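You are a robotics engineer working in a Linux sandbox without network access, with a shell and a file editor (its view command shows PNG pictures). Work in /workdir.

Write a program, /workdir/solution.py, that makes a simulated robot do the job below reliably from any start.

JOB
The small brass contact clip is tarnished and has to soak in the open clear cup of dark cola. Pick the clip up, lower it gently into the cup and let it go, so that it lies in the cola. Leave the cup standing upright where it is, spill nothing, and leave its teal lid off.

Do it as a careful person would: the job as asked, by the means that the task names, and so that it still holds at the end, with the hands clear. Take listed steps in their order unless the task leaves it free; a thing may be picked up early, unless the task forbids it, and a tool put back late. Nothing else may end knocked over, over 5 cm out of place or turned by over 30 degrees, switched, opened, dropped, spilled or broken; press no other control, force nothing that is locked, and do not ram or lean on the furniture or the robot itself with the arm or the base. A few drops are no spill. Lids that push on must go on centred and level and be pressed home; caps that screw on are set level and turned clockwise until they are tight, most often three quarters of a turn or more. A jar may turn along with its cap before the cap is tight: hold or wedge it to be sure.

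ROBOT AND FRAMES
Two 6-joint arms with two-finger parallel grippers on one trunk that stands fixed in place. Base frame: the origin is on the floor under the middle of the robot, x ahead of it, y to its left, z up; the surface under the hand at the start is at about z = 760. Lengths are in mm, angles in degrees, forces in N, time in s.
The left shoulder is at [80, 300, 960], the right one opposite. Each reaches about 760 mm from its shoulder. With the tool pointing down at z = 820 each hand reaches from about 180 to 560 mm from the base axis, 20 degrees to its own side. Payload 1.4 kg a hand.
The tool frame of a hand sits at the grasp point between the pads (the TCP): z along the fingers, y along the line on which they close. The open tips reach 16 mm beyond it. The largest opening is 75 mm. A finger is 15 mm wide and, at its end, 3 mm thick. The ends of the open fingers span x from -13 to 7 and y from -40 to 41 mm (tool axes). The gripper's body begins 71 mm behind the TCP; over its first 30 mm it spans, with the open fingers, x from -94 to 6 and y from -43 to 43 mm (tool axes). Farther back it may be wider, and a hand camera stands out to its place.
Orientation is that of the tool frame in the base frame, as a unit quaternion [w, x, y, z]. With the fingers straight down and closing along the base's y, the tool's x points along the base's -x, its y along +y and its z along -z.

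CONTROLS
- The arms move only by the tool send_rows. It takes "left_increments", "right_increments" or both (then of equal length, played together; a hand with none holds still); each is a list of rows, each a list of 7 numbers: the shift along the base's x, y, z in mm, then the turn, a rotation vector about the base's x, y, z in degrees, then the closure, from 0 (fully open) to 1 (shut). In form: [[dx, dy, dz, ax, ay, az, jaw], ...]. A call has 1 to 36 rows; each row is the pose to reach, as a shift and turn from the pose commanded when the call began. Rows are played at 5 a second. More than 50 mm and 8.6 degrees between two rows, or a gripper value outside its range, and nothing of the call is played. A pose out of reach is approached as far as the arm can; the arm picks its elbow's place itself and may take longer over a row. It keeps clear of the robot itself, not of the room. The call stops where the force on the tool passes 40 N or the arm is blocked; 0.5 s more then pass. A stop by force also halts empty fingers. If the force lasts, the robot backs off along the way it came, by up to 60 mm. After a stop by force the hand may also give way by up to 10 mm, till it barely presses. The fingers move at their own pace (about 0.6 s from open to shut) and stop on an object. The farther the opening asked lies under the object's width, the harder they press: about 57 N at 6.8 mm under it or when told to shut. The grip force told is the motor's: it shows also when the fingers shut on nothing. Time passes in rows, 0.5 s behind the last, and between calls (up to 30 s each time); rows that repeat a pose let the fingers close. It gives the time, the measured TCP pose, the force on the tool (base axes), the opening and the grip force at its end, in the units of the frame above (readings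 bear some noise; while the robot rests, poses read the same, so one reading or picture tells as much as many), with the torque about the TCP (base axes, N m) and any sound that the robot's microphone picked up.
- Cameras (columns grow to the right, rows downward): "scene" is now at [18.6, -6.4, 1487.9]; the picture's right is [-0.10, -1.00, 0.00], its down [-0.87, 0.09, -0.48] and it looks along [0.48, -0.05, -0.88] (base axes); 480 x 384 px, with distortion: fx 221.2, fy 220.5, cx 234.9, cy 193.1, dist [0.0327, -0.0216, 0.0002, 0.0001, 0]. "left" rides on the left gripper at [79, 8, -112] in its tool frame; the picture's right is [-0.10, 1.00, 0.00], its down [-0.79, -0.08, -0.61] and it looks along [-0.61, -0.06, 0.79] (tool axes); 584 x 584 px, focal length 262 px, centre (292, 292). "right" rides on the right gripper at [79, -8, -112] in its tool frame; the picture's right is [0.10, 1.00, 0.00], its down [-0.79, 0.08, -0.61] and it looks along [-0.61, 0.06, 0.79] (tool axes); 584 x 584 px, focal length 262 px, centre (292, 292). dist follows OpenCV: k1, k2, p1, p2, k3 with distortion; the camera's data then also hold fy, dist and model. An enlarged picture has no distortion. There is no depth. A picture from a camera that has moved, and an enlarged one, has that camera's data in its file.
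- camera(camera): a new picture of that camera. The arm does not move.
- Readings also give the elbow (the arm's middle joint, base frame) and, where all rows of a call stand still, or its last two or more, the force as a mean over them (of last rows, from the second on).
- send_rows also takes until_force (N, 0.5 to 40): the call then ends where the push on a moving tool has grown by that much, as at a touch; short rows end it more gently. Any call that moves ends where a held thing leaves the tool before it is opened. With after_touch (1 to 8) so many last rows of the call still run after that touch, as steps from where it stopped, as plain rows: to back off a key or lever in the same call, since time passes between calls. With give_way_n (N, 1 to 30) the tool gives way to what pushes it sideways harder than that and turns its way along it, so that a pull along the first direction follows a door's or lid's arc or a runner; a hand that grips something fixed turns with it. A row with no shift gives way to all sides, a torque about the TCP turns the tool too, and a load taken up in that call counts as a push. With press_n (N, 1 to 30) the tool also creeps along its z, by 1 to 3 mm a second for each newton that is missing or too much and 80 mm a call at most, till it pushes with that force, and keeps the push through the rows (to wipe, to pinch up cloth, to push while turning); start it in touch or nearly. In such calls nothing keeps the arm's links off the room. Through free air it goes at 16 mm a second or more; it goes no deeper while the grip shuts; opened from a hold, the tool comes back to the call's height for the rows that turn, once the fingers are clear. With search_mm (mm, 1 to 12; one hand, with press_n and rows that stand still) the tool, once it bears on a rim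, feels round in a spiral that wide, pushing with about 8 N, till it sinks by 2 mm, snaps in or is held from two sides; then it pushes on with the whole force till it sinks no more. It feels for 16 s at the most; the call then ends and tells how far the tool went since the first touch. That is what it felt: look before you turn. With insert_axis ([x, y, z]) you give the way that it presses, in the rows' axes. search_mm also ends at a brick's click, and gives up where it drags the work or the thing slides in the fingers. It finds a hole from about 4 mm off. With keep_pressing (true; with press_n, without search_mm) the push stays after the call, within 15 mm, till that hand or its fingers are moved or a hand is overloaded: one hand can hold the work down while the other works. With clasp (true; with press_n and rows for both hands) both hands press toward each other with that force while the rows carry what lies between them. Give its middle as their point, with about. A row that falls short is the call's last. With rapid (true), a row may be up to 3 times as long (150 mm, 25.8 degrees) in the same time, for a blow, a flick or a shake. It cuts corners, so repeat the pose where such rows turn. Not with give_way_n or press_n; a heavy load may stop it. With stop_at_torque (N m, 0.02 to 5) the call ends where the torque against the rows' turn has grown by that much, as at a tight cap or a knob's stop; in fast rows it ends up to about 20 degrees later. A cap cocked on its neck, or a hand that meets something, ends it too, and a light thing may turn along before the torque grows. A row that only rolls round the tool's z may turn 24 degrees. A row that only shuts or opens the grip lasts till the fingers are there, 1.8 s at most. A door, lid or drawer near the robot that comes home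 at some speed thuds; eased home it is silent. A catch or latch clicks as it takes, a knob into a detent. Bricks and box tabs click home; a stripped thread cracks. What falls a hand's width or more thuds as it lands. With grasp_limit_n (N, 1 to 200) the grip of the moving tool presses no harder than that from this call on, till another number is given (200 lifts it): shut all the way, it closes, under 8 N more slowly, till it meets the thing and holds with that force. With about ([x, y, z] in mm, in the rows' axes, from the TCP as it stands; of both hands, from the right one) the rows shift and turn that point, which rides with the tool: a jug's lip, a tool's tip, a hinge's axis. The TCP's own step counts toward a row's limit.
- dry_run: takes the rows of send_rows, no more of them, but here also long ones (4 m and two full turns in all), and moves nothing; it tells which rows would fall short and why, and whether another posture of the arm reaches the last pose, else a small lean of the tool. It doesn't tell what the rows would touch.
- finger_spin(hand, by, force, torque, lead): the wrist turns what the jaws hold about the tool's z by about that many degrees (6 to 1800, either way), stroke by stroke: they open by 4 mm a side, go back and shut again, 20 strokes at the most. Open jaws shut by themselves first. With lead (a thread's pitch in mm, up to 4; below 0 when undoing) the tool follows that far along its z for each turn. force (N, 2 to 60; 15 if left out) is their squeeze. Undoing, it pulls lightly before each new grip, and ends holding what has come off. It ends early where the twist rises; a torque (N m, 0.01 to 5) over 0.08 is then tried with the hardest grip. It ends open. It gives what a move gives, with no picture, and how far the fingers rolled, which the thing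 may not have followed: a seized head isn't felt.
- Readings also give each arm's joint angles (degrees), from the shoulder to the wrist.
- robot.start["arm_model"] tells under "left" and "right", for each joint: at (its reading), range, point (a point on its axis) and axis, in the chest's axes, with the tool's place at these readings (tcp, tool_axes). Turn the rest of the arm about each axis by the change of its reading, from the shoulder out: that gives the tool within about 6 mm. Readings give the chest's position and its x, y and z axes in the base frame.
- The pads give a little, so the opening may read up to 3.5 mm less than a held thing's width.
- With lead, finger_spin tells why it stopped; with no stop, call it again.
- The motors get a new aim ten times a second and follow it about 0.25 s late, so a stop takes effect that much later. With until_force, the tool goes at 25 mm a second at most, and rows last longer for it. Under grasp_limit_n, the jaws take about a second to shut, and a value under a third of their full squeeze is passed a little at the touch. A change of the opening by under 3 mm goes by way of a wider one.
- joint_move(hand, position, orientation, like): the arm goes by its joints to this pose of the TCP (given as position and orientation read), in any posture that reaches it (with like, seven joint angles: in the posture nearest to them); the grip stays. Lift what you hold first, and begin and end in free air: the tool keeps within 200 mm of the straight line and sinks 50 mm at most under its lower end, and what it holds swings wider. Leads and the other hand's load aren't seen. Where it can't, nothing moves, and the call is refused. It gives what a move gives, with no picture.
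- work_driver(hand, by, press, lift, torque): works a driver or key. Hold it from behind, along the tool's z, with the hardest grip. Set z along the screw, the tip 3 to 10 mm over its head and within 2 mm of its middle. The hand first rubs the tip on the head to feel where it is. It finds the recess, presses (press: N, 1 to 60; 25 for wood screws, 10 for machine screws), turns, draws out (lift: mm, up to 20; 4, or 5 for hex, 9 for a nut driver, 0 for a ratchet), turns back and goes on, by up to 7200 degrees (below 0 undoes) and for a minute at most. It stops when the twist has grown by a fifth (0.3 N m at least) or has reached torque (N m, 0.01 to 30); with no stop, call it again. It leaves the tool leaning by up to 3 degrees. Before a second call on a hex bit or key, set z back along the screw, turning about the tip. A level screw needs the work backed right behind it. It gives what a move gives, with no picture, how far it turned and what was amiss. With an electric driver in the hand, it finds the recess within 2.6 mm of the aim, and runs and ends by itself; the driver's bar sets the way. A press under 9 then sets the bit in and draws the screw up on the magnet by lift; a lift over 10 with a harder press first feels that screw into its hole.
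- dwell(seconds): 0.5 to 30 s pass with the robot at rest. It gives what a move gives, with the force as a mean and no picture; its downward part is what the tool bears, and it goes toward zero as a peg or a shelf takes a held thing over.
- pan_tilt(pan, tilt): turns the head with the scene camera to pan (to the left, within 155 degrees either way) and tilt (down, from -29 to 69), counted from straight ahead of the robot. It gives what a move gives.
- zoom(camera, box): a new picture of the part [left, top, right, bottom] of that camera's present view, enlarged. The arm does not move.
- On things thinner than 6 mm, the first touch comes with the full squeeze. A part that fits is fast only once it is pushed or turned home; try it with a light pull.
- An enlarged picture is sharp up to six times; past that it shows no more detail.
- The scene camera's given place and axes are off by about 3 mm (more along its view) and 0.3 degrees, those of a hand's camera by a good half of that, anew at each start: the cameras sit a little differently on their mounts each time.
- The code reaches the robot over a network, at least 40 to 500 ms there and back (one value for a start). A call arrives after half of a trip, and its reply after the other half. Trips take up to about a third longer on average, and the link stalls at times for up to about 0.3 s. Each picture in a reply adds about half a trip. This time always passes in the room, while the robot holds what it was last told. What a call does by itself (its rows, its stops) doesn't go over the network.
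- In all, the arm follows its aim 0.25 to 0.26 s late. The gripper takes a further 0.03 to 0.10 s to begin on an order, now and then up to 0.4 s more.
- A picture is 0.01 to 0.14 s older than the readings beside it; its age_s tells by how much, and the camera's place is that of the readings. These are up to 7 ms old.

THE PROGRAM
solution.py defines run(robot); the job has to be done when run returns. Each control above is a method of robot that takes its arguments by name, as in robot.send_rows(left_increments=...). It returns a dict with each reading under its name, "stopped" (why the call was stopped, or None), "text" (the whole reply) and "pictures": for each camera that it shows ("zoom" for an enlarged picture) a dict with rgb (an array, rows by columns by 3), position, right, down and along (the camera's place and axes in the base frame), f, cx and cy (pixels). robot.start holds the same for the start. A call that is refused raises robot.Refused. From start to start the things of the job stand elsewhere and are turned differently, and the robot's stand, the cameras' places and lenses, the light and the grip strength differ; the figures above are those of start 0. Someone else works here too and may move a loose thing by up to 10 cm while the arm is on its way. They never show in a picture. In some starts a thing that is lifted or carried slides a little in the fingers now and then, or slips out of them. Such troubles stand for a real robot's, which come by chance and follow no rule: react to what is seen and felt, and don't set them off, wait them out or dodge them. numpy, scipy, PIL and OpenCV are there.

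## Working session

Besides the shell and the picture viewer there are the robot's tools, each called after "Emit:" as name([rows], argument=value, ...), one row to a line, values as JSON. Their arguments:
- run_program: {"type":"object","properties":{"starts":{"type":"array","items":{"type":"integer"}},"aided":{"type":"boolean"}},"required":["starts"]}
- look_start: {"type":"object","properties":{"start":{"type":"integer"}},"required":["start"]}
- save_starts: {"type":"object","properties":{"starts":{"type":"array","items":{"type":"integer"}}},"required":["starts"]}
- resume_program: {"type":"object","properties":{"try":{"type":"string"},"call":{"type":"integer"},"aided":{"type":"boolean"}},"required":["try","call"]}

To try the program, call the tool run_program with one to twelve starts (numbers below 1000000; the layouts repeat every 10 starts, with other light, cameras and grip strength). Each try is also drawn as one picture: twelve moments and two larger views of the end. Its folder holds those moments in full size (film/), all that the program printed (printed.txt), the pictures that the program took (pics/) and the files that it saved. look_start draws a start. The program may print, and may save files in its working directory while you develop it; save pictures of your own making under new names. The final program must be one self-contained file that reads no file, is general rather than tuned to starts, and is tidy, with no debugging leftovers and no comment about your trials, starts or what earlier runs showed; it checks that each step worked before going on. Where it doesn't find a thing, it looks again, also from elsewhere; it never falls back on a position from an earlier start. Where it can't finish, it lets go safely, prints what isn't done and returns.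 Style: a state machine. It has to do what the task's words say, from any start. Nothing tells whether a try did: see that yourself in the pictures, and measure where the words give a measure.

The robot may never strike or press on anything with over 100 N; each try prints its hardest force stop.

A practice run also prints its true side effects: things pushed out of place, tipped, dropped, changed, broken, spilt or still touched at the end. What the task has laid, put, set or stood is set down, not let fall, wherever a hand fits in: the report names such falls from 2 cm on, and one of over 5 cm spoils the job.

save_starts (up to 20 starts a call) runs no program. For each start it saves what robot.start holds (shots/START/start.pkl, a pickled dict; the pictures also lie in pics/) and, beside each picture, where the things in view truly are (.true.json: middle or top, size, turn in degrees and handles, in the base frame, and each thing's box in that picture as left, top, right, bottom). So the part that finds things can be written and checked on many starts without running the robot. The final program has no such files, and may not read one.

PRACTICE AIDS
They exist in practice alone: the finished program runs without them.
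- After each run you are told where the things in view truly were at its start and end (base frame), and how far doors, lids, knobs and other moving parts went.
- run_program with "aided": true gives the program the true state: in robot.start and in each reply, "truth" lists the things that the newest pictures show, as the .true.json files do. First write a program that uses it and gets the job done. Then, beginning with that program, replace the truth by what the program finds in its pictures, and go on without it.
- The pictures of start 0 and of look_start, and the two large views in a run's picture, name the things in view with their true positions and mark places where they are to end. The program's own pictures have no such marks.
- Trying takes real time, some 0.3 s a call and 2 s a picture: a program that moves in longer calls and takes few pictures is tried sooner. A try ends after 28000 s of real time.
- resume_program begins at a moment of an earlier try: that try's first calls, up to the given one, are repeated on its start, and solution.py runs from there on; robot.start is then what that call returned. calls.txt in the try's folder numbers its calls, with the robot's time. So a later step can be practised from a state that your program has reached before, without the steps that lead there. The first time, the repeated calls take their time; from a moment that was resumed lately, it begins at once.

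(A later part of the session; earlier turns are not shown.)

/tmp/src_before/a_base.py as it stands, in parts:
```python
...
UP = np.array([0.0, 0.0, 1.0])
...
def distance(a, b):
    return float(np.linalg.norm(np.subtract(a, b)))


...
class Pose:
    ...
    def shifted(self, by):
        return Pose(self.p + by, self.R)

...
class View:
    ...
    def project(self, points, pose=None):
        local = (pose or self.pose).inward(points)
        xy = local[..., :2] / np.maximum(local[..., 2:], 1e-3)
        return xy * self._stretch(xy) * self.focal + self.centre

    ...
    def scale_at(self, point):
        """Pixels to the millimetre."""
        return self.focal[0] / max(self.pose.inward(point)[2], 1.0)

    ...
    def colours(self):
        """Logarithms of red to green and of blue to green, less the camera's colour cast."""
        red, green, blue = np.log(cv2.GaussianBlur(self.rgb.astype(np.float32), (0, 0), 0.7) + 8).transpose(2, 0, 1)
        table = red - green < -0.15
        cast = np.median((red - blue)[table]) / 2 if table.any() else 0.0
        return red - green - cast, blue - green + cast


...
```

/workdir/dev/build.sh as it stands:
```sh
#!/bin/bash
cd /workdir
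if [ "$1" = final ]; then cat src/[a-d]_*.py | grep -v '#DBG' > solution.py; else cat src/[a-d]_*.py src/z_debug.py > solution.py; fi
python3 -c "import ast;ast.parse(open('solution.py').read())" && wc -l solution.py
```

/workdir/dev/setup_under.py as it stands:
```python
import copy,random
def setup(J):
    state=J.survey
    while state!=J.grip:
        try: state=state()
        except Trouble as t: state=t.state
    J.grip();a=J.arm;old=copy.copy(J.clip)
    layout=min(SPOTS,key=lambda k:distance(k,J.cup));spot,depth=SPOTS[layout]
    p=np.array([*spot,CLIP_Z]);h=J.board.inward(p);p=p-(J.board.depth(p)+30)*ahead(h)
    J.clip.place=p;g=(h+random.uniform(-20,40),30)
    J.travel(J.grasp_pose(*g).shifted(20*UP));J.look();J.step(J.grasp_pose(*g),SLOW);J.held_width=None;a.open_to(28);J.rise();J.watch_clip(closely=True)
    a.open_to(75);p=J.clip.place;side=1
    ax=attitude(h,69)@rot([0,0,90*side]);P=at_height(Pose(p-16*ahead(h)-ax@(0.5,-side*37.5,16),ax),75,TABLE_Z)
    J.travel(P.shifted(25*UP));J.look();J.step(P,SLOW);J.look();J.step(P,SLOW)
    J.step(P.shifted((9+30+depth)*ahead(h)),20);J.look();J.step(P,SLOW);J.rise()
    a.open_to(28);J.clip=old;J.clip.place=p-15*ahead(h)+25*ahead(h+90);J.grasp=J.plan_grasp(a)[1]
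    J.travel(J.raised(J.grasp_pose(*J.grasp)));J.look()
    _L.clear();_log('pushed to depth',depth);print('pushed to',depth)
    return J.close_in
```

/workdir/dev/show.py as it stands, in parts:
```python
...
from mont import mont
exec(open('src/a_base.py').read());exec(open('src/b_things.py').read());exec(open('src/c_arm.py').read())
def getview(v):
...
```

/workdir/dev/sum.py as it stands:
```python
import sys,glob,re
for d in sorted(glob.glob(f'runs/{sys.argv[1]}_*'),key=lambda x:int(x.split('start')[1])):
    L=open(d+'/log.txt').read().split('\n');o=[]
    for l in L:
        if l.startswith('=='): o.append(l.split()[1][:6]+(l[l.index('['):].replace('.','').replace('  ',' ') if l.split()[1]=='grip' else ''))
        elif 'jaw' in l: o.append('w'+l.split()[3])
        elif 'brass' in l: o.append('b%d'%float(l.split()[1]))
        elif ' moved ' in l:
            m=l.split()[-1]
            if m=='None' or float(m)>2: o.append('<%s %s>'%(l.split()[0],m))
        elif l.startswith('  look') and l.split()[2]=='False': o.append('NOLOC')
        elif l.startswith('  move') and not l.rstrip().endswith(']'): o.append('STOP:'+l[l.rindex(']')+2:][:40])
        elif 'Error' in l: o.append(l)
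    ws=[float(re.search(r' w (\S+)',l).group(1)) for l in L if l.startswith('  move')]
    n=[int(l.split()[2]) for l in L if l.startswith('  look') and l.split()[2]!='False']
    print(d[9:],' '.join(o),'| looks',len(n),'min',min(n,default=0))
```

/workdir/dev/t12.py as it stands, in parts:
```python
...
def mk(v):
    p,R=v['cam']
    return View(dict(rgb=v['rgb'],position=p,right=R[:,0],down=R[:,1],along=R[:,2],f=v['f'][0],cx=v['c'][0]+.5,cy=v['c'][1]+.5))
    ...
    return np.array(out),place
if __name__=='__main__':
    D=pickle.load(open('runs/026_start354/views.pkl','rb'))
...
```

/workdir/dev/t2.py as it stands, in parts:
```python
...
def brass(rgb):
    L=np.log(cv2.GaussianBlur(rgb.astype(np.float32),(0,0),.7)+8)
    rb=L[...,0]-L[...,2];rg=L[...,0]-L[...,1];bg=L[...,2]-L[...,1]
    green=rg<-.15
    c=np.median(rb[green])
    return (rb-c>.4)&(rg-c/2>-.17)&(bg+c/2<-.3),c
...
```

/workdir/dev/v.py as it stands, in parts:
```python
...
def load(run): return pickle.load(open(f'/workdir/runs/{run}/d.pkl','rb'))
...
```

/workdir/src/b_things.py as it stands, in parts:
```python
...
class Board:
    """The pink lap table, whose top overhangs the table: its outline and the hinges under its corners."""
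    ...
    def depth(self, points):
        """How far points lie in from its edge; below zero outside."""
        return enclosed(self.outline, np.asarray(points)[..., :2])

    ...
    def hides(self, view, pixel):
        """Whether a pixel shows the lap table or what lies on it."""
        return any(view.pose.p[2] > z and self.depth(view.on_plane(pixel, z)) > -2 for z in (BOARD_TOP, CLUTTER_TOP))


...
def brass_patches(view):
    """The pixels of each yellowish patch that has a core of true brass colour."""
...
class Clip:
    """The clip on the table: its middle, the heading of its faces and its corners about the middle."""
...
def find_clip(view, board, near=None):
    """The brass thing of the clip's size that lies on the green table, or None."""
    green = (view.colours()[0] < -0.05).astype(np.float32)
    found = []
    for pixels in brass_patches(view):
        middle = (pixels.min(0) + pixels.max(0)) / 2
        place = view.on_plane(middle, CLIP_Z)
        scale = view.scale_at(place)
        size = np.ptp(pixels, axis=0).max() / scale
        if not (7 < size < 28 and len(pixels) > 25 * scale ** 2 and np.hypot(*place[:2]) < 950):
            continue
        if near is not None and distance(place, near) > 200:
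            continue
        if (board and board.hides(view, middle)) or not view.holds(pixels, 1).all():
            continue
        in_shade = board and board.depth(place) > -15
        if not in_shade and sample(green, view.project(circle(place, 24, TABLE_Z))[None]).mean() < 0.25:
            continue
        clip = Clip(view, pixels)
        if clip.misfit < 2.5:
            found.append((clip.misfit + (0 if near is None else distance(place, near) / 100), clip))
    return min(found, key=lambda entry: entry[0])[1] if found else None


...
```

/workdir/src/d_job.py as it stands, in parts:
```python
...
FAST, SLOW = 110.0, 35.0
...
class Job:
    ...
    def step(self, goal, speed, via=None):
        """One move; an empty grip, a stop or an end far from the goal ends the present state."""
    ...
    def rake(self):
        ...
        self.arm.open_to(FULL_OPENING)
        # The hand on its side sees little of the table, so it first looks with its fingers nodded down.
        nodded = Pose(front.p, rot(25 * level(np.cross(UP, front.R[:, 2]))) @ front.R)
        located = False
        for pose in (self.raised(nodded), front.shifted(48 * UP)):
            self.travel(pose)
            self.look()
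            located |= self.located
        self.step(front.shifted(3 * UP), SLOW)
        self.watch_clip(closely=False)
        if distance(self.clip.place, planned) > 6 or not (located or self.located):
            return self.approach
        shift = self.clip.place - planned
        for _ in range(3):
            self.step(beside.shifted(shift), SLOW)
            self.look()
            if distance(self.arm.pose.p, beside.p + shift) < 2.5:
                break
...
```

Emit:
run_program(starts=[337,330,334,347])

```text
start 337: the program ran to its end; ended at 201 s after 131 calls; force stops 0; side effects: none; picture: runs/030_start337/film.png
truly, at the start (base frame, mm): drinking cup middle [359.0, 62.0, 804.0], turned 24.0 degrees; triple socket middle [595.0, -177.0, 808.0], turned -17.0 degrees; socket lead middle [672.0, -286.0, 811.0]; cup lid middle [262.0, -78.0, 767.0], turned -45.0 degrees; socket lead middle [689.0, -255.0, 814.0]; switch module middle [705.0, -336.0, 811.0], turned -14.0 degrees; switch plate middle [730.0, -343.0, 803.0], turned -14.0 degrees; socket module middle [728.0, -198.0, 805.0], turned -40.0 degrees; twin socket module middle [743.0, -346.0, 812.0], turned -14.0 degrees; wire offcut middle [782.0, -250.0, 798.0]; insulating tape roll middle [722.0, 77.0, 821.0], turned -5.0 degrees; insulating tape roll middle [722.0, 77.0, 804.0], turned -45.0 degrees; lap table middle [778.0, -141.0, 778.0], turned -45.0 degrees; nipper pliers middle [828.0, -249.0, 809.0], turned -33.0 degrees; silver-side wire tail middle [769.0, -70.0, 823.0]
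truly, at the end (base frame, mm): drinking cup middle [359.0, 62.0, 804.0], turned 24.0 degrees; triple socket middle [595.0, -177.0, 808.0], turned -17.0 degrees; socket lead middle [672.0, -286.0, 811.0]; cup lid middle [262.0, -78.0, 767.0], turned -45.0 degrees; socket lead middle [689.0, -255.0, 814.0]; switch module middle [705.0, -336.0, 811.0], turned -14.0 degrees; switch plate middle [730.0, -343.0, 803.0], turned -14.0 degrees; socket module middle [728.0, -198.0, 805.0], turned -40.0 degrees; twin socket module middle [743.0, -346.0, 812.0], turned -14.0 degrees; wire offcut middle [782.0, -250.0, 798.0]; insulating tape roll middle [722.0, 77.0, 821.0], turned -5.0 degrees; insulating tape roll middle [722.0, 77.0, 804.0], turned -45.0 degrees; lap table middle [778.0, -141.0, 778.0], turned -45.0 degrees; nipper pliers middle [828.0, -249.0, 809.0], turned -33.0 degrees; wire scrap middle [754.0, -513.0, 762.0]
truly, parts that move: folding leg turns from 0 (shut) to 100 (open) degrees: 0 at the start, 0 to 0 on the way, 0 at the end
pushed to 22
The clip is not where it was; next: search.
Done: the clip was let go in the cola and the cup stands where it stood.

start 330: the program ran to its end; ended at 147 s after 100 calls; force stops 0; side effects: none; picture: runs/030_start330/film.png
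truly, at the start (base frame, mm): brass contact clip middle [599.0, 216.0, 765.0], turned 88.0 degrees; drinking cup middle [398.0, 121.0, 804.0], turned -64.0 degrees; triple socket middle [595.0, -177.0, 808.0], turned -17.0 degrees; socket lead middle [672.0, -286.0, 811.0]; cup lid middle [262.0, -78.0, 767.0], turned -45.0 degrees; socket lead middle [689.0, -255.0, 814.0]; switch module middle [705.0, -336.0, 811.0], turned -14.0 degrees; jumper wire middle [717.0, -366.0, 824.0]; jumper wire middle [729.0, -350.0, 825.0]; switch plate middle [730.0, -343.0, 803.0], turned -14.0 degrees; socket module middle [728.0, -198.0, 805.0], turned -40.0 degrees; twin socket module middle [743.0, -346.0, 812.0], turned -14.0 degrees; insulating tape roll middle [722.0, 77.0, 821.0], turned -5.0 degrees; wire offcut middle [782.0, -250.0, 798.0]; insulating tape roll middle [722.0, 77.0, 804.0], turned -45.0 degrees; lap table middle [778.0, -141.0, 778.0], turned -45.0 degrees
truly, at the end (base frame, mm): drinking cup middle [398.0, 121.0, 804.0], turned -64.0 degrees; triple socket middle [595.0, -177.0, 808.0], turned -17.0 degrees; socket lead middle [672.0, -286.0, 811.0]; cup lid middle [262.0, -78.0, 767.0], turned -45.0 degrees; socket lead middle [689.0, -255.0, 814.0]; switch module middle [705.0, -336.0, 811.0], turned -14.0 degrees; jumper wire middle [717.0, -366.0, 824.0]; jumper wire middle [729.0, -350.0, 825.0]; switch plate middle [730.0, -343.0, 803.0], turned -14.0 degrees; socket module middle [728.0, -198.0, 805.0], turned -40.0 degrees; twin socket module middle [743.0, -346.0, 812.0], turned -14.0 degrees; insulating tape roll middle [722.0, 77.0, 821.0], turned -5.0 degrees; insulating tape roll middle [722.0, 77.0, 804.0], turned -45.0 degrees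; wire offcut middle [782.0, -250.0, 798.0]; lap table middle [778.0, -141.0, 778.0], turned -45.0 degrees; nipper pliers middle [828.0, -249.0, 809.0], turned -33.0 degrees
truly, parts that move: folding leg turns from 0 (shut) to 100 (open) degrees: 0 at the start, 0 to 0 on the way, 0 at the end
pushed to 15
Done: the clip was let go in the cola and the cup stands where it stood.

start 334: the program ran to its end; ended at 193 s after 121 calls; force stops 0; side effects: none; picture: runs/030_start334/film.png
truly, at the start (base frame, mm): brass contact clip middle [660.0, 284.0, 765.0], turned -74.0 degrees; drinking cup middle [450.0, 174.0, 804.0], turned -2.0 degrees; cup lid middle [332.0, -7.0, 767.0], turned -45.0 degrees; triple socket middle [665.0, -106.0, 808.0], turned -17.0 degrees; socket lead middle [743.0, -215.0, 811.0]; switch module middle [776.0, -266.0, 811.0], turned -14.0 degrees; socket lead middle [760.0, -184.0, 814.0]; jumper wire middle [788.0, -295.0, 824.0]; jumper wire middle [799.0, -280.0, 825.0]; switch plate middle [800.0, -272.0, 803.0], turned -14.0 degrees; long screw middle [782.0, -151.0, 798.0], turned -51.0 degrees; twin socket module middle [813.0, -275.0, 812.0], turned -14.0 degrees; insulating tape roll middle [793.0, 147.0, 821.0], turned -5.0 degrees; insulating tape roll middle [792.0, 148.0, 804.0], turned -45.0 degrees; socket module middle [798.0, -127.0, 805.0], turned -40.0 degrees
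truly, at the end (base frame, mm): drinking cup middle [450.0, 174.0, 804.0], turned -2.0 degrees; cup lid middle [332.0, -7.0, 767.0], turned -45.0 degrees; triple socket middle [665.0, -106.0, 808.0], turned -17.0 degrees; socket lead middle [743.0, -215.0, 811.0]; switch module middle [776.0, -266.0, 811.0], turned -14.0 degrees; socket lead middle [760.0, -184.0, 814.0]; jumper wire middle [788.0, -295.0, 824.0]; jumper wire middle [799.0, -280.0, 825.0]; switch plate middle [800.0, -272.0, 803.0], turned -14.0 degrees; twin socket module middle [813.0, -275.0, 812.0], turned -14.0 degrees; insulating tape roll middle [793.0, 147.0, 821.0], turned -5.0 degrees; insulating tape roll middle [792.0, 148.0, 804.0], turned -45.0 degrees; socket module middle [798.0, -127.0, 805.0], turned -40.0 degrees
truly, parts that move: folding leg turns from 0 (shut) to 100 (open) degrees: 0 at the start, 0 to 0 on the way, 0 at the end
pushed to 10
Done: the clip was let go in the cola and the cup stands where it stood.

start 347: the program ran to its end; ended at 181 s after 124 calls; force stops 0; side effects: none; picture: runs/030_start347/film.png
truly, at the start (base frame, mm): drinking cup middle [359.0, 62.0, 804.0], turned 24.0 degrees; triple socket middle [595.0, -177.0, 808.0], turned -17.0 degrees; socket lead middle [672.0, -286.0, 811.0]; cup lid middle [262.0, -78.0, 767.0], turned -45.0 degrees; socket lead middle [689.0, -255.0, 814.0]; switch module middle [705.0, -336.0, 811.0], turned -14.0 degrees; switch plate middle [730.0, -343.0, 803.0], turned -14.0 degrees; socket module middle [728.0, -198.0, 805.0], turned -40.0 degrees; twin socket module middle [743.0, -346.0, 812.0], turned -14.0 degrees; wire offcut middle [782.0, -250.0, 798.0]; insulating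 tape roll middle [722.0, 77.0, 821.0], turned -5.0 degrees; insulating tape roll middle [722.0, 77.0, 804.0], turned -45.0 degrees; lap table middle [778.0, -141.0, 778.0], turned -45.0 degrees; nipper pliers middle [828.0, -249.0, 809.0], turned -33.0 degrees; silver-side wire tail middle [769.0, -70.0, 823.0]
truly, at the end (base frame, mm): brass contact clip middle [567.0, 89.0, 765.0], turned 45.0 degrees; drinking cup middle [359.0, 62.0, 804.0], turned 24.0 degrees; triple socket middle [595.0, -177.0, 808.0], turned -17.0 degrees; socket lead middle [672.0, -286.0, 811.0]; cup lid middle [262.0, -78.0, 767.0], turned -45.0 degrees; socket lead middle [689.0, -255.0, 814.0]; switch module middle [705.0, -336.0, 811.0], turned -14.0 degrees; switch plate middle [730.0, -343.0, 803.0], turned -14.0 degrees; socket module middle [728.0, -198.0, 805.0], turned -40.0 degrees; twin socket module middle [743.0, -346.0, 812.0], turned -14.0 degrees; insulating tape roll middle [722.0, 77.0, 821.0], turned -5.0 degrees; insulating tape roll middle [722.0, 77.0, 804.0], turned -45.0 degrees; lap table middle [778.0, -141.0, 778.0], turned -45.0 degrees; nipper pliers middle [828.0, -249.0, 809.0], turned -33.0 degrees
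truly, parts that move: folding leg turns from 0 (shut) to 100 (open) degrees: 0 at the start, 0 to 0.1 on the way, 0.1 at the end; pliers handle turns from 17 (shut) to 0 (open) degrees: -0 at the start, -0 to -0 on the way, -0 at the end
pushed to 22
The clip is not where it was; next: search.
The arm stopped (held back); next: search.
The arm stopped (held back); next: search.
The clip is not to be seen; next: give_up.
Not done: the clip has not been lowered into the cola.
```

```bash
cd /workdir; python3 dev/sum.py 030 | cut -c1-600
```

```text
start330 close_ <clip 62.2> close_ rake w74.8 NOLOC <clip 2.6> NOLOC <clip 3.2> approa <clip 11.9> close_ stradd grip[-78 15] None w11.2 b141 carry lower releas w15.1 b0 withdr check | looks 15 min 24
start334 close_ <clip 57.7> close_ rake w75.0 <clip 35.5> approa <clip 2.3> close_ stradd NOLOC grip[28 45] None w13.6 b129 carry lower releas w17.5 b0 withdr check | looks 18 min 24
start337 close_ search peek choose approa rake w74.9 NOLOC approa <clip 11.1> close_ stradd grip[18 5] None w14.0 b109 carry lower releas w18.7 b0 withdr check | looks 19 min 26
start347 close_ search peek choose approa rake w74.8 search search peek roam give_u | looks 21 min 30
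```

```bash
cd /workdir; cut -c1-140 runs/030_start347/log.txt | sed -n 1,62p
```

```text
pushed to depth 22
== close_in [26. 20.] None
  move t 81.7 tip [547.5 156.7 817.3] err [-0.8  0.3 -1.4] 0.2 w 27.9 F [ 1.2 -1.1  0.7] 
  look 11 89 shift [ 4.1  3.3 -3.9] [-4.8  0.5 -0.2] tip [546.4 155.9 813.3]
== search [26. 20.] None
  move t 84.3 tip [546.4 155.9 884.8] err [ 0.3 -0.5  4.5] 0.4 w 27.9 F [-8.4  2.2 -3.3] 
  look 12 85 shift [ 3.6  3.6 -5.2] [-4.9  0.4 -0.3] tip [545.8 155.7 888. ]
  move t 87.9 tip [398.8 300.9 882.7] err [ 1.4 -1.5  0.3] 0.3 w 27.9 F [ 3.4 -0.1  0.9] 
    spot cup True [362.8  62.5]
    spot clip None
== peek [26. 20.] None
  move t 93.4 tip [552.5 149.8 887.2] err [-2.9  1.6 -4.6] 0.6 w 27.9 F [-5.8  1.1  0.2] 
  look 13 69 shift [  6.4   2.7 -11. ] [-1.4  5.4 -3.2] tip [550.4 150.8 875.9]
  move t 95.7 tip [552.5 149.8 810. ] err [ 3.6 -0.4  3.4] 0.2 w 27.9 F [2.3 0.1 2. ] 
  look 14 87 shift [  7.    2.7 -13. ] [-1.4  5.1 -3.2] tip [556.3 149.6 811.4]
  move t 98.2 tip [602.2 199.1 887.2] err [-1.5 -0.5 -4. ] 0.5 w 27.9 F [-6.  -0.3 -0.5] 
  look 15 74 shift [  6.   -2.2 -12.6] [-0.6  5.3 -3.3] tip [598.8 194.  883.9]
  move t 100.4 tip [602.2 199.1 810. ] err [5.2 1.8 3.8] 0.5 w 27.9 F [0.2 0.  1.5] 
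  look 16 96 shift [  5.7  -2.6 -12.5] [-0.7  5.1 -3.3] tip [606.7 201.  814. ]
== choose_arm [26. 20.] None
== approach [26. 20.] None
== rake None None
    rakeplan (9, array([443.7,  37.4]), -37) depth 18.1
  move t 104.1 tip [606.7 201.  887.4] err [-3.  -1.1 -2.9] 0.4 w 27.9 F [-0.1 -0.9 -4.2] 
  jaw 75.0 -> 74.8 G 0.1 
  move t 110.6 tip [577.7 123.2 911.2] err [ 1.4 -2.5  1.4] 1.1 w 74.8 F [ 5.5  0.6 -0.1] 
  look 17 58 shift [  9.   -0.4 -14. ] [-4.9 -0.  -3.3] tip [583.  124.8 910.3]
  move t 113.7 tip [579.5 120.1 845.5] err [-0.4  0.7 -1. ] 0.3 w 74.8 F [1.1 0.1 1.9] 
  look 18 30 shift [ 20.5  -8.6 -12.2] [-3.6 -1.5 -4.7] tip [591.1 113.8 846. ]
  move t 119.2 tip [579.5 120.1 800.5] err [ 6.2 -4.7 31.9] 5.9 w 74.4 F [-2.6 -0.3  7.6] 
== search None None
  move t 121.3 tip [585.7 115.4 925. ] err [ -8.5   4.3 -31.1] 5.1 w 74.7 F [ 2.5 -0.1 -2.4] 
== search None None
  move t 123.2 tip [577.2 119.7 920.4] err [-0.3 -0.6 -0.7] 0.2 w 74.7 F [-1.8 -0.9 -2.9] 
  look 19 34 shift [ 19.   -7.7 -12.9] [-3.5 -1.3 -4.9] tip [575.3 121.2 918.2]
  move t 131.2 tip [398.8 300.9 883. ] err [ 1.8 -2.9  3.7] 0.7 w 74.7 F [3.8 0.  0.4] 
    spot cup True [362.8  62.5]
    spot clip None
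== peek None None
  move t 136.5 tip [532.2 129.6 887.2] err [-1.4  0.8 -6.9] 1.0 w 74.7 F [-2.1  0.8 -0.4] 
  look 20 80 shift [  5.9   3.9 -10.9] [-1.3  5.4 -2.9] tip [515.9 143.2 881.1]
  move t 139.1 tip [532.2 129.6 810. ] err [2.9 0.3 4.7] 0.7 w 74.7 F [0.1 0.6 1.5] 
  look 21 80 shift [  7.8   4.1 -12.9] [-1.7  5.1 -3. ] tip [536.8 130.3 812.4]
  move t 141.5 tip [581.9 178.9 887.2] err [-1.4  0.3 -4.3] 0.2 w 74.7 F [-4.8 -0.3 -0.2] 
  look 22 65 shift [  6.1  -1.3 -12.7] [-0.8  5.3 -3.2] tip [578.2 173.8 883.2]
  move t 143.8 tip [581.9 178.9 810. ] err [ 1.2 -0.4  4. ] 0.4 w 74.7 F [-0.5 -1.1  2.4] 
  look 23 100 shift [  5.8  -1.4 -12.7] [-0.9  5.1 -3.2] tip [582.5 178.8 814.3]
== roam None None
  move t 148.1 tip [300. 220. 913.] err [ 0.1 -1.1  1.1] 0.3 w 74.7 F [ 2.4 -0.3 -1.2] 
  look 24 33 shift [7.6 5.6 0.6] [-3.7  4.2 -1.1] tip [302.3 226.4 927.2]
  move t 151.5 tip [480. 280. 913.] err [ 0.3 -0.2 -3.5] 0.5 w 74.7 F [-1.6 -0.9  0.2] 
  look 25 118 shift [ 1.4 -1.8 -2.4] [-2.4  5.  -1.6] tip [473.7 271.8 906.3]
  move t 155.0 tip [400.  80. 913.] err [-0.9  3.2  1. ] 0.5 w 74.7 F [-3.9  3.1 -1.3] 
  look 26 110 shift [ 8.3  9.6 -1.2] [-3.7  4.2 -1.3] tip [406.3  94.5 915.3]
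  move t 157.9 tip [280.  20. 913.] err [-0.2 -0.9  0.3] 0.2 w 74.7 F [-1.1  1.8 -0.2] 
  look 27 102 shift [14.5 14.  -2. ] [-4.6  3.7 -1.3] tip [286.   23.  912.7]
  move t 162.3 tip [398.8 300.9 883. ] err [-0.9 -1.  -1. ] 0.5 w 74.7 F [-4.4 -0.4 -1.2] 
  move t 164.8 tip [ 300. -220.  913.] err [0.6 1.1 0.9] 0.8 w 75.0 F [ 3.2 -0.8  0.7] 
  look 28 208 shift [ 4.2 -0.5 -0.9] [-0.  -0.4  0.8] tip [ 304.6 -219.4  913. ]
  move t 168.2 tip [ 480. -280.  913.] err [ 2.7 -1.3 -2.5] 0.6 w 75.0 F [-0.4  0.2  1.2] 
  look 29 129 shift [4.1 1.7 0.4] [-0.3  0.1  0.5] tip [ 482.4 -279.1  911.8]
  move t 171.7 tip [400. -80. 913.] err [-2.7  0.  -0. ] 0.3 w 75.0 F [-6.  -4.7 -2.2] 
```

```bash
cd /workdir; cat > dev/t14.py <<'E'
exec(open('dev/t12.py').read().split("if __name__")[0])
D=pickle.load(open('runs/030_start347/views.pkl','rb')); B=Board(D['board']); ims=[]
at=np.array([570,89,765.]); print('depth',B.depth(at))
for i in (14,16,21,23):
    w=mk(D['views'][i]); px=w.project(at)
    P=[p for p in brass_patches(w) if distance(p.mean(0),px)<30]
    red,blue=w.colours(); x,y=px.astype(int)
    print(i,px,[(len(p),round(len(p)/w.scale_at(at)**2),round(np.ptp(p,axis=0).max()/w.scale_at(at)),B.hides(w,p.mean(0)),round(Clip(w,p).misfit,2)) for p in P],find_clip(w,B) is not None, 'minblue',blue[y-10:y+10,x-10:x+10].min(),'max r-b',(red-blue)[y-10:y+10,x-10:x+10].max())
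    crop=w.rgb[y-35:y+35,x-35:x+35][::-1,::-1]
    ims.append((255*(cv2.resize(crop,(280,280),interpolation=cv2.INTER_CUBIC)/255.)**.7).astype(np.uint8))
cv2.imwrite('dev/m1.png',np.hstack(ims)[...,::-1])
E
python3 dev/t14.py
```

```text
depth 15.46232651177246
14 [249.27 226.11] [(54, 34, 9, False, np.float64(2.91))] False minblue -0.95312476 max r-b 1.055062
16 [161.72 232.17] [(117, 78, 16, False, np.float64(0.85))] True minblue -1.0242486 max r-b 1.1316369
21 [282.54 220.99] [(40, 25, 8, False, np.float64(3.22))] False minblue -0.64723015 max r-b 0.91943145
23 [202.58 228.74] [(57, 38, 11, False, np.float64(2.86))] False minblue -0.791797 max r-b 0.9397329
```

View /workdir/dev/m1.png

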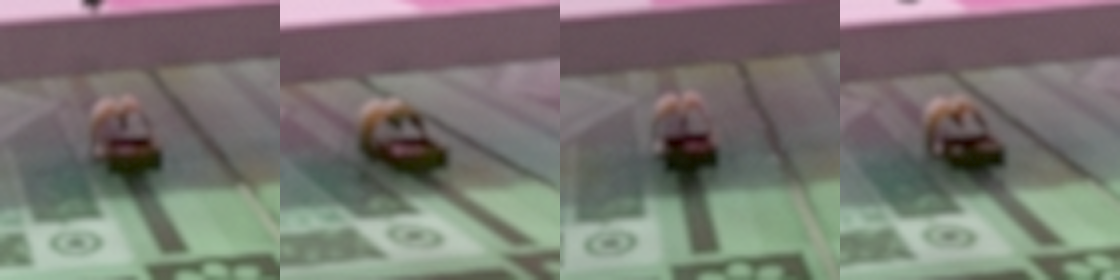

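```bash
cd /workdir; python3 - <<'E'
def rep(a,b,n=1):
    global s
    assert s.count(a)==n,(a,s.count(a))
    s=s.replace(a,b)
p='src/b_things.py'; s=open(p).read()
rep("len(pixels) > 25 * scale ** 2","len(pixels) > 20 * scale ** 2")
rep('''        if clip.misfit < 2.5:
''','''        # In the shade it mirrors the pink top, and only a part of it looks like brass.
        if clip.misfit < (3.6 if in_shade else 2.5):
''')
open(p,'w').write(s)
p='src/d_job.py'; s=open(p).read()
rep('''        self.step(front.shifted(3 * UP), SLOW)
''','''        self.step(front.shifted(3 * UP), SLOW, via=front.shifted(48 * UP))
''')
open(p,'w').write(s)
E
cat > dev/t15.py <<'E'
exec(open('dev/t12.py').read().split("if __name__")[0])
from multiprocessing import Pool
new=find_clip
src=open('src/b_things.py').read().replace('> 20 * scale','> 25 * scale').replace('3.6 if','2.5 if'); G=dict(globals()); exec(src,G); old=G['find_clip']
def one(d):
    try: D=pickle.load(open(d+'/views.pkl','rb')); B=Board(D['board'])
    except Exception: return []
    out=[]
    for i,v in enumerate(D['views']):
        w=mk(v); a=new(w,B)
        if a is None: out.append(None); continue
        b=old(w,B)
        out.append((d[5:],i,a.place[:2].round(),round(a.misfit,1),round(float(B.depth(a.place))),v.get('clip') is not None and v['clip'][:2].round(),round(v['tool'][0][2])) if b is None or distance(a.place,b.place)>1 else None)
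    return out
if __name__=='__main__':
    R=sum(Pool(8).map(one,sorted(glob.glob('runs/0[123]*'))),[]); print(len(R))
    for r in R:
        if r: print(*r)
E
timeout 560 python3 dev/t15.py
```

```text
2021
010_start101 7 [434. -15.] 3.4 -5 [513. 197.] 849
010_start106 8 [565. -47.] 3.0 8 [599. 175.] 844
010_start106 9 [558. -46.] 3.0 2 [599. 175.] 834
010_start106 10 [560. -50.] 2.6 6 [599. 175.] 826
010_start109 8 [482.  28.] 2.8 -3 [500. 209.] 828
013_start117 14 [583. 107.] 3.5 13 False 888
013_start117 15 [583. 110.] 2.9 11 False 824
013_start117 16 [586. 107.] 2.8 15 False 895
013_start117 20 [582. 108.] 2.8 12 [590. 102.] 805
013_start117 31 [545.  80.] 2.9 4 [474.  74.] 807
013_start117 32 [548.  79.] 3.2 8 [474.  74.] 925
014_start110 15 [613. 153.] 2.9 5 [617. 148.] 919
014_start117 10 [595. 105.] 2.9 23 [553. 142.] 805
014_start117 15 [585. 111.] 2.9 11 False 824
014_start117 16 [589. 109.] 2.6 15 False 894
015_start201 9 [437. -21.] 3.3 3 [508. 191.] 852
015_start203 7 [499.  27.] 3.1 12 [488. 219.] 849
015_start203 8 [493.  35.] 2.7 3 [488. 219.] 828
015_start204 6 [590. 142.] 3.5 -12 [663. 277.] 894
015_start206 11 [561. -29.] 3.2 -2 [601. 183.] 847
015_start207 6 [469.  -3.] 2.7 11 [545. 153.] 900
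015_start208 8 [629.  49.] 3.0 -11 [592. 195.] 850
015_start209 8 [480.  23.] 2.7 -5 [500. 203.] 827
016_start211 11 [463. -38.] 2.5 30 [419.  95.] 880
017_start210 22 [648. 184.] 2.6 5 [649. 181.] 924
017_start217 6 [615. 151.] 2.9 5 [616. 148.] 915
018_start300 6 [571.  58.] 2.7 39 [670. 264.] 902
018_start301 7 [434. -14.] 3.4 -2 [510. 198.] 849
018_start303 9 [492.  41.] 2.5 0 [488. 224.] 828
018_start306 9 [577. -55.] 3.6 17 [607. 174.] 849
018_start306 10 [559. -49.] 2.7 -1 [607. 174.] 830
018_start307 5 [473.  -4.] 3.3 15 [549. 156.] 900
018_start309 9 [487.  28.] 3.5 8 [442. 158.] 850
019_start313 8 [500.  20.] 3.0 15 [487. 212.] 850
019_start316 12 [573. -51.] 3.4 24 [595. 178.] 847
019_start316 14 [560. -46.] 3.2 11 [595. 178.] 821
022_start320 11 [601. 145.] 3.1 10 [581. 204.] 834
022_start320 14 [601. 147.] 2.9 8 False 823
022_start320 15 [603. 146.] 3.1 11 False 897
022_start320 19 [599. 142.] 2.8 10 [606. 138.] 805
022_start320 22 [598. 141.] 2.7 10 [607. 137.] 803
022_start320 25 [598. 140.] 2.7 11 [606. 134.] 804
022_start320 28 [598. 143.] 2.8 9 [606. 134.] 804
022_start320 31 [599. 142.] 2.7 10 [606. 135.] 805
022_start320 34 [599. 141.] 2.7 11 [607. 135.] 807
022_start320 37 [599. 142.] 2.6 10 [605. 134.] 805
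022_start320 40 [599. 140.] 2.7 12 [606. 135.] 804
022_start320 43 [599. 140.] 2.6 12 [607. 135.] 809
022_start320 46 [599. 141.] 2.8 11 [606. 134.] 804
022_start320 49 [599. 139.] 2.7 12 [607. 136.] 805
022_start320 52 [598. 140.] 2.7 12 [607. 135.] 805
022_start321 12 [623. 139.] 3.2 19 [601. 204.] 833
022_start321 16 [625. 136.] 2.5 22 [627. 137.] 806
022_start321 17 [625. 136.] 2.6 22 [627. 137.] 804
022_start321 26 [426. -16.] 3.2 -8 [665. 249.] 849
022_start327 29 [457.  -5.] 3.0 0 [666. 233.] 874
023_start320 15 [600. 151.] 2.8 4 [608. 145.] 808
023_start320 18 [602. 153.] 2.8 3 [609. 147.] 802
023_start320 26 [528.  67.] 3.2 12 [501. 103.] 903
023_start331 27 [431. -23.] 3.4 0 [645. 249.] 850
024_start337 14 [567. 101.] 3.6 9 False 890
024_start340 12 [608. 134.] 2.8 10 [588. 196.] 831
024_start340 15 [606. 136.] 2.6 7 False 823
024_start340 20 [606. 135.] 2.8 7 [612. 132.] 807
025_start352 11 [512.  43.] 3.2 16 [530. 225.] 899
025_start353 10 [ 627. -277.] 2.7 19 False 892
026_start350 7 [531.  71.] 3.2 6 [602. 219.] 902
027_start317 5 [478.   5.] 2.5 11 [553. 158.] 898
027_start368 8 [620.  41.] 3.3 -12 [640. 110.] 846
028_start361 7 [432. -18.] 3.5 -2 [509. 195.] 847
028_start366 7 [577. -53.] 3.1 13 [610. 171.] 845
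028_start366 8 [577. -52.] 2.8 12 [610. 171.] 837
028_start367 8 [472.  -8.] 3.0 14 [576. 218.] 875
028_start369 11 [470.  31.] 2.8 -7 [560. 253.] 827
028_start376 8 [554. -40.] 2.7 -2 [598. 178.] 829
029_start385 6 [532.  98.] 3.0 -11 [595. 262.] 875
029_start386 9 [577. -51.] 3.4 16 [604. 175.] 848
029_start386 10 [563. -50.] 2.7 3 [604. 175.] 827
029_start396 8 [578. -58.] 3.6 24 [602. 175.] 853
029_start398 7 [632.  47.] 3.2 -12 [593. 194.] 847
030_start334 12 [666. 214.] 2.6 2 [670. 212.] 911
030_start337 9 [580.  99.] 2.8 19 [541. 133.] 806
030_start347 11 [568.  93.] 2.9 11 [546. 156.] 828
030_start347 13 [568.  94.] 2.9 11 False 888
030_start347 14 [567.  95.] 2.9 9 False 823
030_start347 20 [570.  93.] 2.7 13 False 894
030_start347 21 [567.  96.] 3.2 8 False 824
030_start347 23 [568.  96.] 2.9 9 False 826
```

```bash
cd /workdir; dev/build.sh && cat dev/setup_under.py >> solution.py && echo '
SPOTS={(359,62):((560,110),22),(398,121):((600,150),20),(421,69):((590,140),14)}' >> solution.py
```

```text
1277 solution.py
```

Emit:
run_program(starts=[347,357,370,373])

```text
start 347: the program ran to its end; ended at 200 s after 144 calls; force stops 0; side effects: none; picture: runs/031_start347/film.png
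truly, at the start (base frame, mm): drinking cup middle [359.0, 62.0, 804.0], turned 24.0 degrees; triple socket middle [595.0, -177.0, 808.0], turned -17.0 degrees; socket lead middle [672.0, -286.0, 811.0]; cup lid middle [262.0, -78.0, 767.0], turned -45.0 degrees; socket lead middle [689.0, -255.0, 814.0]; switch module middle [705.0, -336.0, 811.0], turned -14.0 degrees; switch plate middle [730.0, -343.0, 803.0], turned -14.0 degrees; socket module middle [728.0, -198.0, 805.0], turned -40.0 degrees; twin socket module middle [743.0, -346.0, 812.0], turned -14.0 degrees; wire offcut middle [782.0, -250.0, 798.0]; insulating tape roll middle [722.0, 77.0, 821.0], turned -5.0 degrees; insulating tape roll middle [722.0, 77.0, 804.0], turned -45.0 degrees; lap table middle [778.0, -141.0, 778.0], turned -45.0 degrees; nipper pliers middle [828.0, -249.0, 809.0], turned -33.0 degrees; silver-side wire tail middle [769.0, -70.0, 823.0]
truly, at the end (base frame, mm): drinking cup middle [359.0, 62.0, 804.0], turned 24.0 degrees; triple socket middle [595.0, -177.0, 808.0], turned -17.0 degrees; socket lead middle [672.0, -286.0, 811.0]; cup lid middle [262.0, -78.0, 767.0], turned -45.0 degrees; socket lead middle [689.0, -255.0, 814.0]; switch module middle [705.0, -336.0, 811.0], turned -14.0 degrees; switch plate middle [730.0, -343.0, 803.0], turned -14.0 degrees; socket module middle [728.0, -198.0, 805.0], turned -40.0 degrees; twin socket module middle [743.0, -346.0, 812.0], turned -14.0 degrees; wire offcut middle [782.0, -250.0, 798.0]; insulating tape roll middle [722.0, 77.0, 821.0], turned -5.0 degrees; insulating tape roll middle [722.0, 77.0, 804.0], turned -45.0 degrees; lap table middle [778.0, -141.0, 778.0], turned -45.0 degrees; nipper pliers middle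 [828.0, -249.0, 809.0], turned -33.0 degrees; wire scrap middle [754.0, -513.0, 762.0]
truly, parts that move: folding leg turns from 0 (shut) to 100 (open) degrees: 0 at the start, 0 to 0 on the way, 0 at the end
pushed to 22
The clip is not where it was; next: search.
The arm stopped (held back); next: search.
Done: the clip was let go in the cola and the cup stands where it stood.

start 357: the program ran to its end; ended at 292 s after 206 calls; force stops 0; side effects: none; picture: runs/031_start357/film.png
truly, at the start (base frame, mm): drinking cup middle [359.0, 62.0, 804.0], turned 24.0 degrees; triple socket middle [595.0, -177.0, 808.0], turned -17.0 degrees; socket lead middle [672.0, -286.0, 811.0]; cup lid middle [262.0, -78.0, 767.0], turned -45.0 degrees; socket lead middle [689.0, -255.0, 814.0]; switch module middle [705.0, -336.0, 811.0], turned -14.0 degrees; switch plate middle [730.0, -343.0, 803.0], turned -14.0 degrees; socket module middle [728.0, -198.0, 805.0], turned -40.0 degrees; twin socket module middle [743.0, -346.0, 812.0], turned -14.0 degrees; wire offcut middle [782.0, -250.0, 798.0]; insulating tape roll middle [722.0, 77.0, 821.0], turned -5.0 degrees; insulating tape roll middle [722.0, 77.0, 804.0], turned -45.0 degrees; lap table middle [778.0, -141.0, 778.0], turned -45.0 degrees; nipper pliers middle [828.0, -249.0, 809.0], turned -33.0 degrees; silver-side wire tail middle [769.0, -70.0, 823.0]
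truly, at the end (base frame, mm): brass contact clip middle [529.0, 40.0, 765.0], turned 31.0 degrees; drinking cup middle [359.0, 62.0, 804.0], turned 24.0 degrees; triple socket middle [595.0, -177.0, 808.0], turned -17.0 degrees; socket lead middle [672.0, -286.0, 811.0]; cup lid middle [262.0, -78.0, 767.0], turned -45.0 degrees; socket lead middle [689.0, -255.0, 814.0]; switch module middle [705.0, -336.0, 811.0], turned -14.0 degrees; jumper wire middle [717.0, -366.0, 824.0]; long screw middle [712.0, -221.0, 798.0], turned -51.0 degrees; jumper wire middle [729.0, -350.0, 825.0]; switch plate middle [730.0, -343.0, 803.0], turned -14.0 degrees; socket module middle [728.0, -198.0, 805.0], turned -40.0 degrees; twin socket module middle [743.0, -346.0, 812.0], turned -14.0 degrees; wire offcut middle [782.0, -250.0, 798.0]; insulating tape roll middle [722.0, 77.0, 821.0], turned -5.0 degrees; lap table middle [778.0, -141.0, 778.0], turned -45.0 degrees
truly, parts that move: folding leg turns from 0 (shut) to 100 (open) degrees: 0 at the start, 0 to 0 on the way, 0 at the end
pushed to 22
The clip is not where it was; next: search.
The hand cannot reach the clip; next: give_up.
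Not done: the clip has not been lowered into the cola.

start 370: the program ran to its end; ended at 232 s after 133 calls; force stops 0; side effects: none; picture: runs/031_start370/film.png
truly, at the start (base frame, mm): brass contact clip middle [599.0, 216.0, 765.0], turned 88.0 degrees; drinking cup middle [398.0, 121.0, 804.0], turned -64.0 degrees; triple socket middle [595.0, -177.0, 808.0], turned -17.0 degrees; socket lead middle [672.0, -286.0, 811.0]; cup lid middle [262.0, -78.0, 767.0], turned -45.0 degrees; socket lead middle [689.0, -255.0, 814.0]; switch module middle [705.0, -336.0, 811.0], turned -14.0 degrees; switch plate middle [730.0, -343.0, 803.0], turned -14.0 degrees; socket module middle [728.0, -198.0, 805.0], turned -40.0 degrees; twin socket module middle [743.0, -346.0, 812.0], turned -14.0 degrees; insulating tape roll middle [722.0, 77.0, 821.0], turned -5.0 degrees; wire offcut middle [782.0, -250.0, 798.0]; insulating tape roll middle [722.0, 77.0, 804.0], turned -45.0 degrees; lap table middle [778.0, -141.0, 778.0], turned -45.0 degrees; nipper pliers middle [828.0, -249.0, 809.0], turned -33.0 degrees; silver-side wire tail middle [769.0, -70.0, 823.0]
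truly, at the end (base frame, mm): drinking cup middle [398.0, 121.0, 804.0], turned -64.0 degrees; triple socket middle [595.0, -177.0, 808.0], turned -17.0 degrees; socket lead middle [672.0, -286.0, 811.0]; cup lid middle [262.0, -78.0, 767.0], turned -45.0 degrees; socket lead middle [689.0, -255.0, 814.0]; switch module middle [705.0, -336.0, 811.0], turned -14.0 degrees; jumper wire middle [717.0, -366.0, 824.0]; jumper wire middle [729.0, -350.0, 825.0]; switch plate middle [730.0, -343.0, 803.0], turned -14.0 degrees; socket module middle [728.0, -198.0, 805.0], turned -40.0 degrees; twin socket module middle [743.0, -346.0, 812.0], turned -14.0 degrees; wire offcut middle [782.0, -250.0, 798.0]; insulating tape roll middle [722.0, 77.0, 821.0], turned -5.0 degrees; insulating tape roll middle [722.0, 77.0, 804.0], turned -45.0 degrees; lap table middle [778.0, -141.0, 778.0], turned -45.0 degrees; nipper pliers middle [828.0, -249.0, 809.0], turned -33.0 degrees
truly, parts that move: folding leg turns from 0 (shut) to 100 (open) degrees: 0 at the start, 0 to 0 on the way, 0 at the end
pushed to 20
Done: the clip was let go in the cola and the cup stands where it stood.

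start 373: the program ran to its end; ended at 100 s after 75 calls; force stops 0; side effects: none; picture: runs/031_start373/film.png
truly, at the start (base frame, mm): brass contact clip middle [488.0, 219.0, 765.0], turned 109.0 degrees; drinking cup middle [421.0, 69.0, 804.0], turned -156.0 degrees; triple socket middle [595.0, -177.0, 808.0], turned -17.0 degrees; socket lead middle [672.0, -286.0, 811.0]; cup lid middle [262.0, -78.0, 767.0], turned -45.0 degrees; socket lead middle [689.0, -255.0, 814.0]; switch module middle [705.0, -336.0, 811.0], turned -14.0 degrees; long screw middle [712.0, -221.0, 798.0], turned -51.0 degrees; switch plate middle [730.0, -343.0, 803.0], turned -14.0 degrees; socket module middle [728.0, -198.0, 805.0], turned -40.0 degrees; twin socket module middle [743.0, -346.0, 812.0], turned -14.0 degrees; wire offcut middle [782.0, -250.0, 798.0]; insulating tape roll middle [722.0, 77.0, 821.0], turned -5.0 degrees; insulating tape roll middle [722.0, 77.0, 804.0], turned -45.0 degrees; lap table middle [778.0, -141.0, 778.0], turned -45.0 degrees; nipper pliers middle [828.0, -249.0, 809.0], turned -33.0 degrees
truly, at the end (base frame, mm): brass contact clip middle [615.0, 71.0, 765.0], turned 46.0 degrees; drinking cup middle [421.0, 69.0, 804.0], turned -156.0 degrees; triple socket middle [595.0, -177.0, 808.0], turned -17.0 degrees; socket lead middle [672.0, -286.0, 811.0]; cup lid middle [262.0, -78.0, 767.0], turned -45.0 degrees; socket lead middle [689.0, -255.0, 814.0]; switch module middle [705.0, -336.0, 811.0], turned -14.0 degrees; jumper wire middle [717.0, -366.0, 824.0]; long screw middle [712.0, -221.0, 798.0], turned -51.0 degrees; jumper wire middle [729.0, -350.0, 825.0]; switch plate middle [730.0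, -343.0, 803.0], turned -14.0 degrees; socket module middle [728.0, -198.0, 805.0], turned -40.0 degrees; twin socket module middle [743.0, -346.0, 812.0], turned -14.0 degrees; wire offcut middle [782.0, -250.0, 798.0]; insulating tape roll middle [722.0, 77.0, 821.0], turned -5.0 degrees; insulating tape roll middle [722.0, 77.0, 804.0], turned -45.0 degrees
pushed to 14
The hand cannot reach the clip; next: give_up.
Not done: the clip has not been lowered into the cola.
```

```bash
cd /workdir; python3 dev/sum.py 031 | cut -c1-600
```

```text
start347 close_ search peek choose approa rake w74.9 NOLOC NOLOC NOLOC search choose approa close_ stradd grip[12 0] None w13.5 b71 carry lower releas w17.8 b0 withdr check | looks 20 min 29
start357 close_ <clip 64.3> close_ rake w75.0 search peek choose approa rake w75.0 <clip 25.9> approa rake w75.0 <clip 26.6> approa rake w75.0 <clip 2.5> NOLOC NOLOC <clip 6.3> approa rake w75.0 NOLOC NOLOC <clip 5.3> approa rake give_u | looks 21 min 28
start370 close_ <clip 65.6> close_ rake w75.0 NOLOC NOLOC approa <clip 6.6> close_ stradd grip[22 10] None w13.6 b188 carry lower releas w17.6 b0 withdr check | looks 15 min 24
start373 close_ <clip 60.3> close_ rake w75.0 <clip 56.6> approa rake give_u | looks 4 min 30
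```

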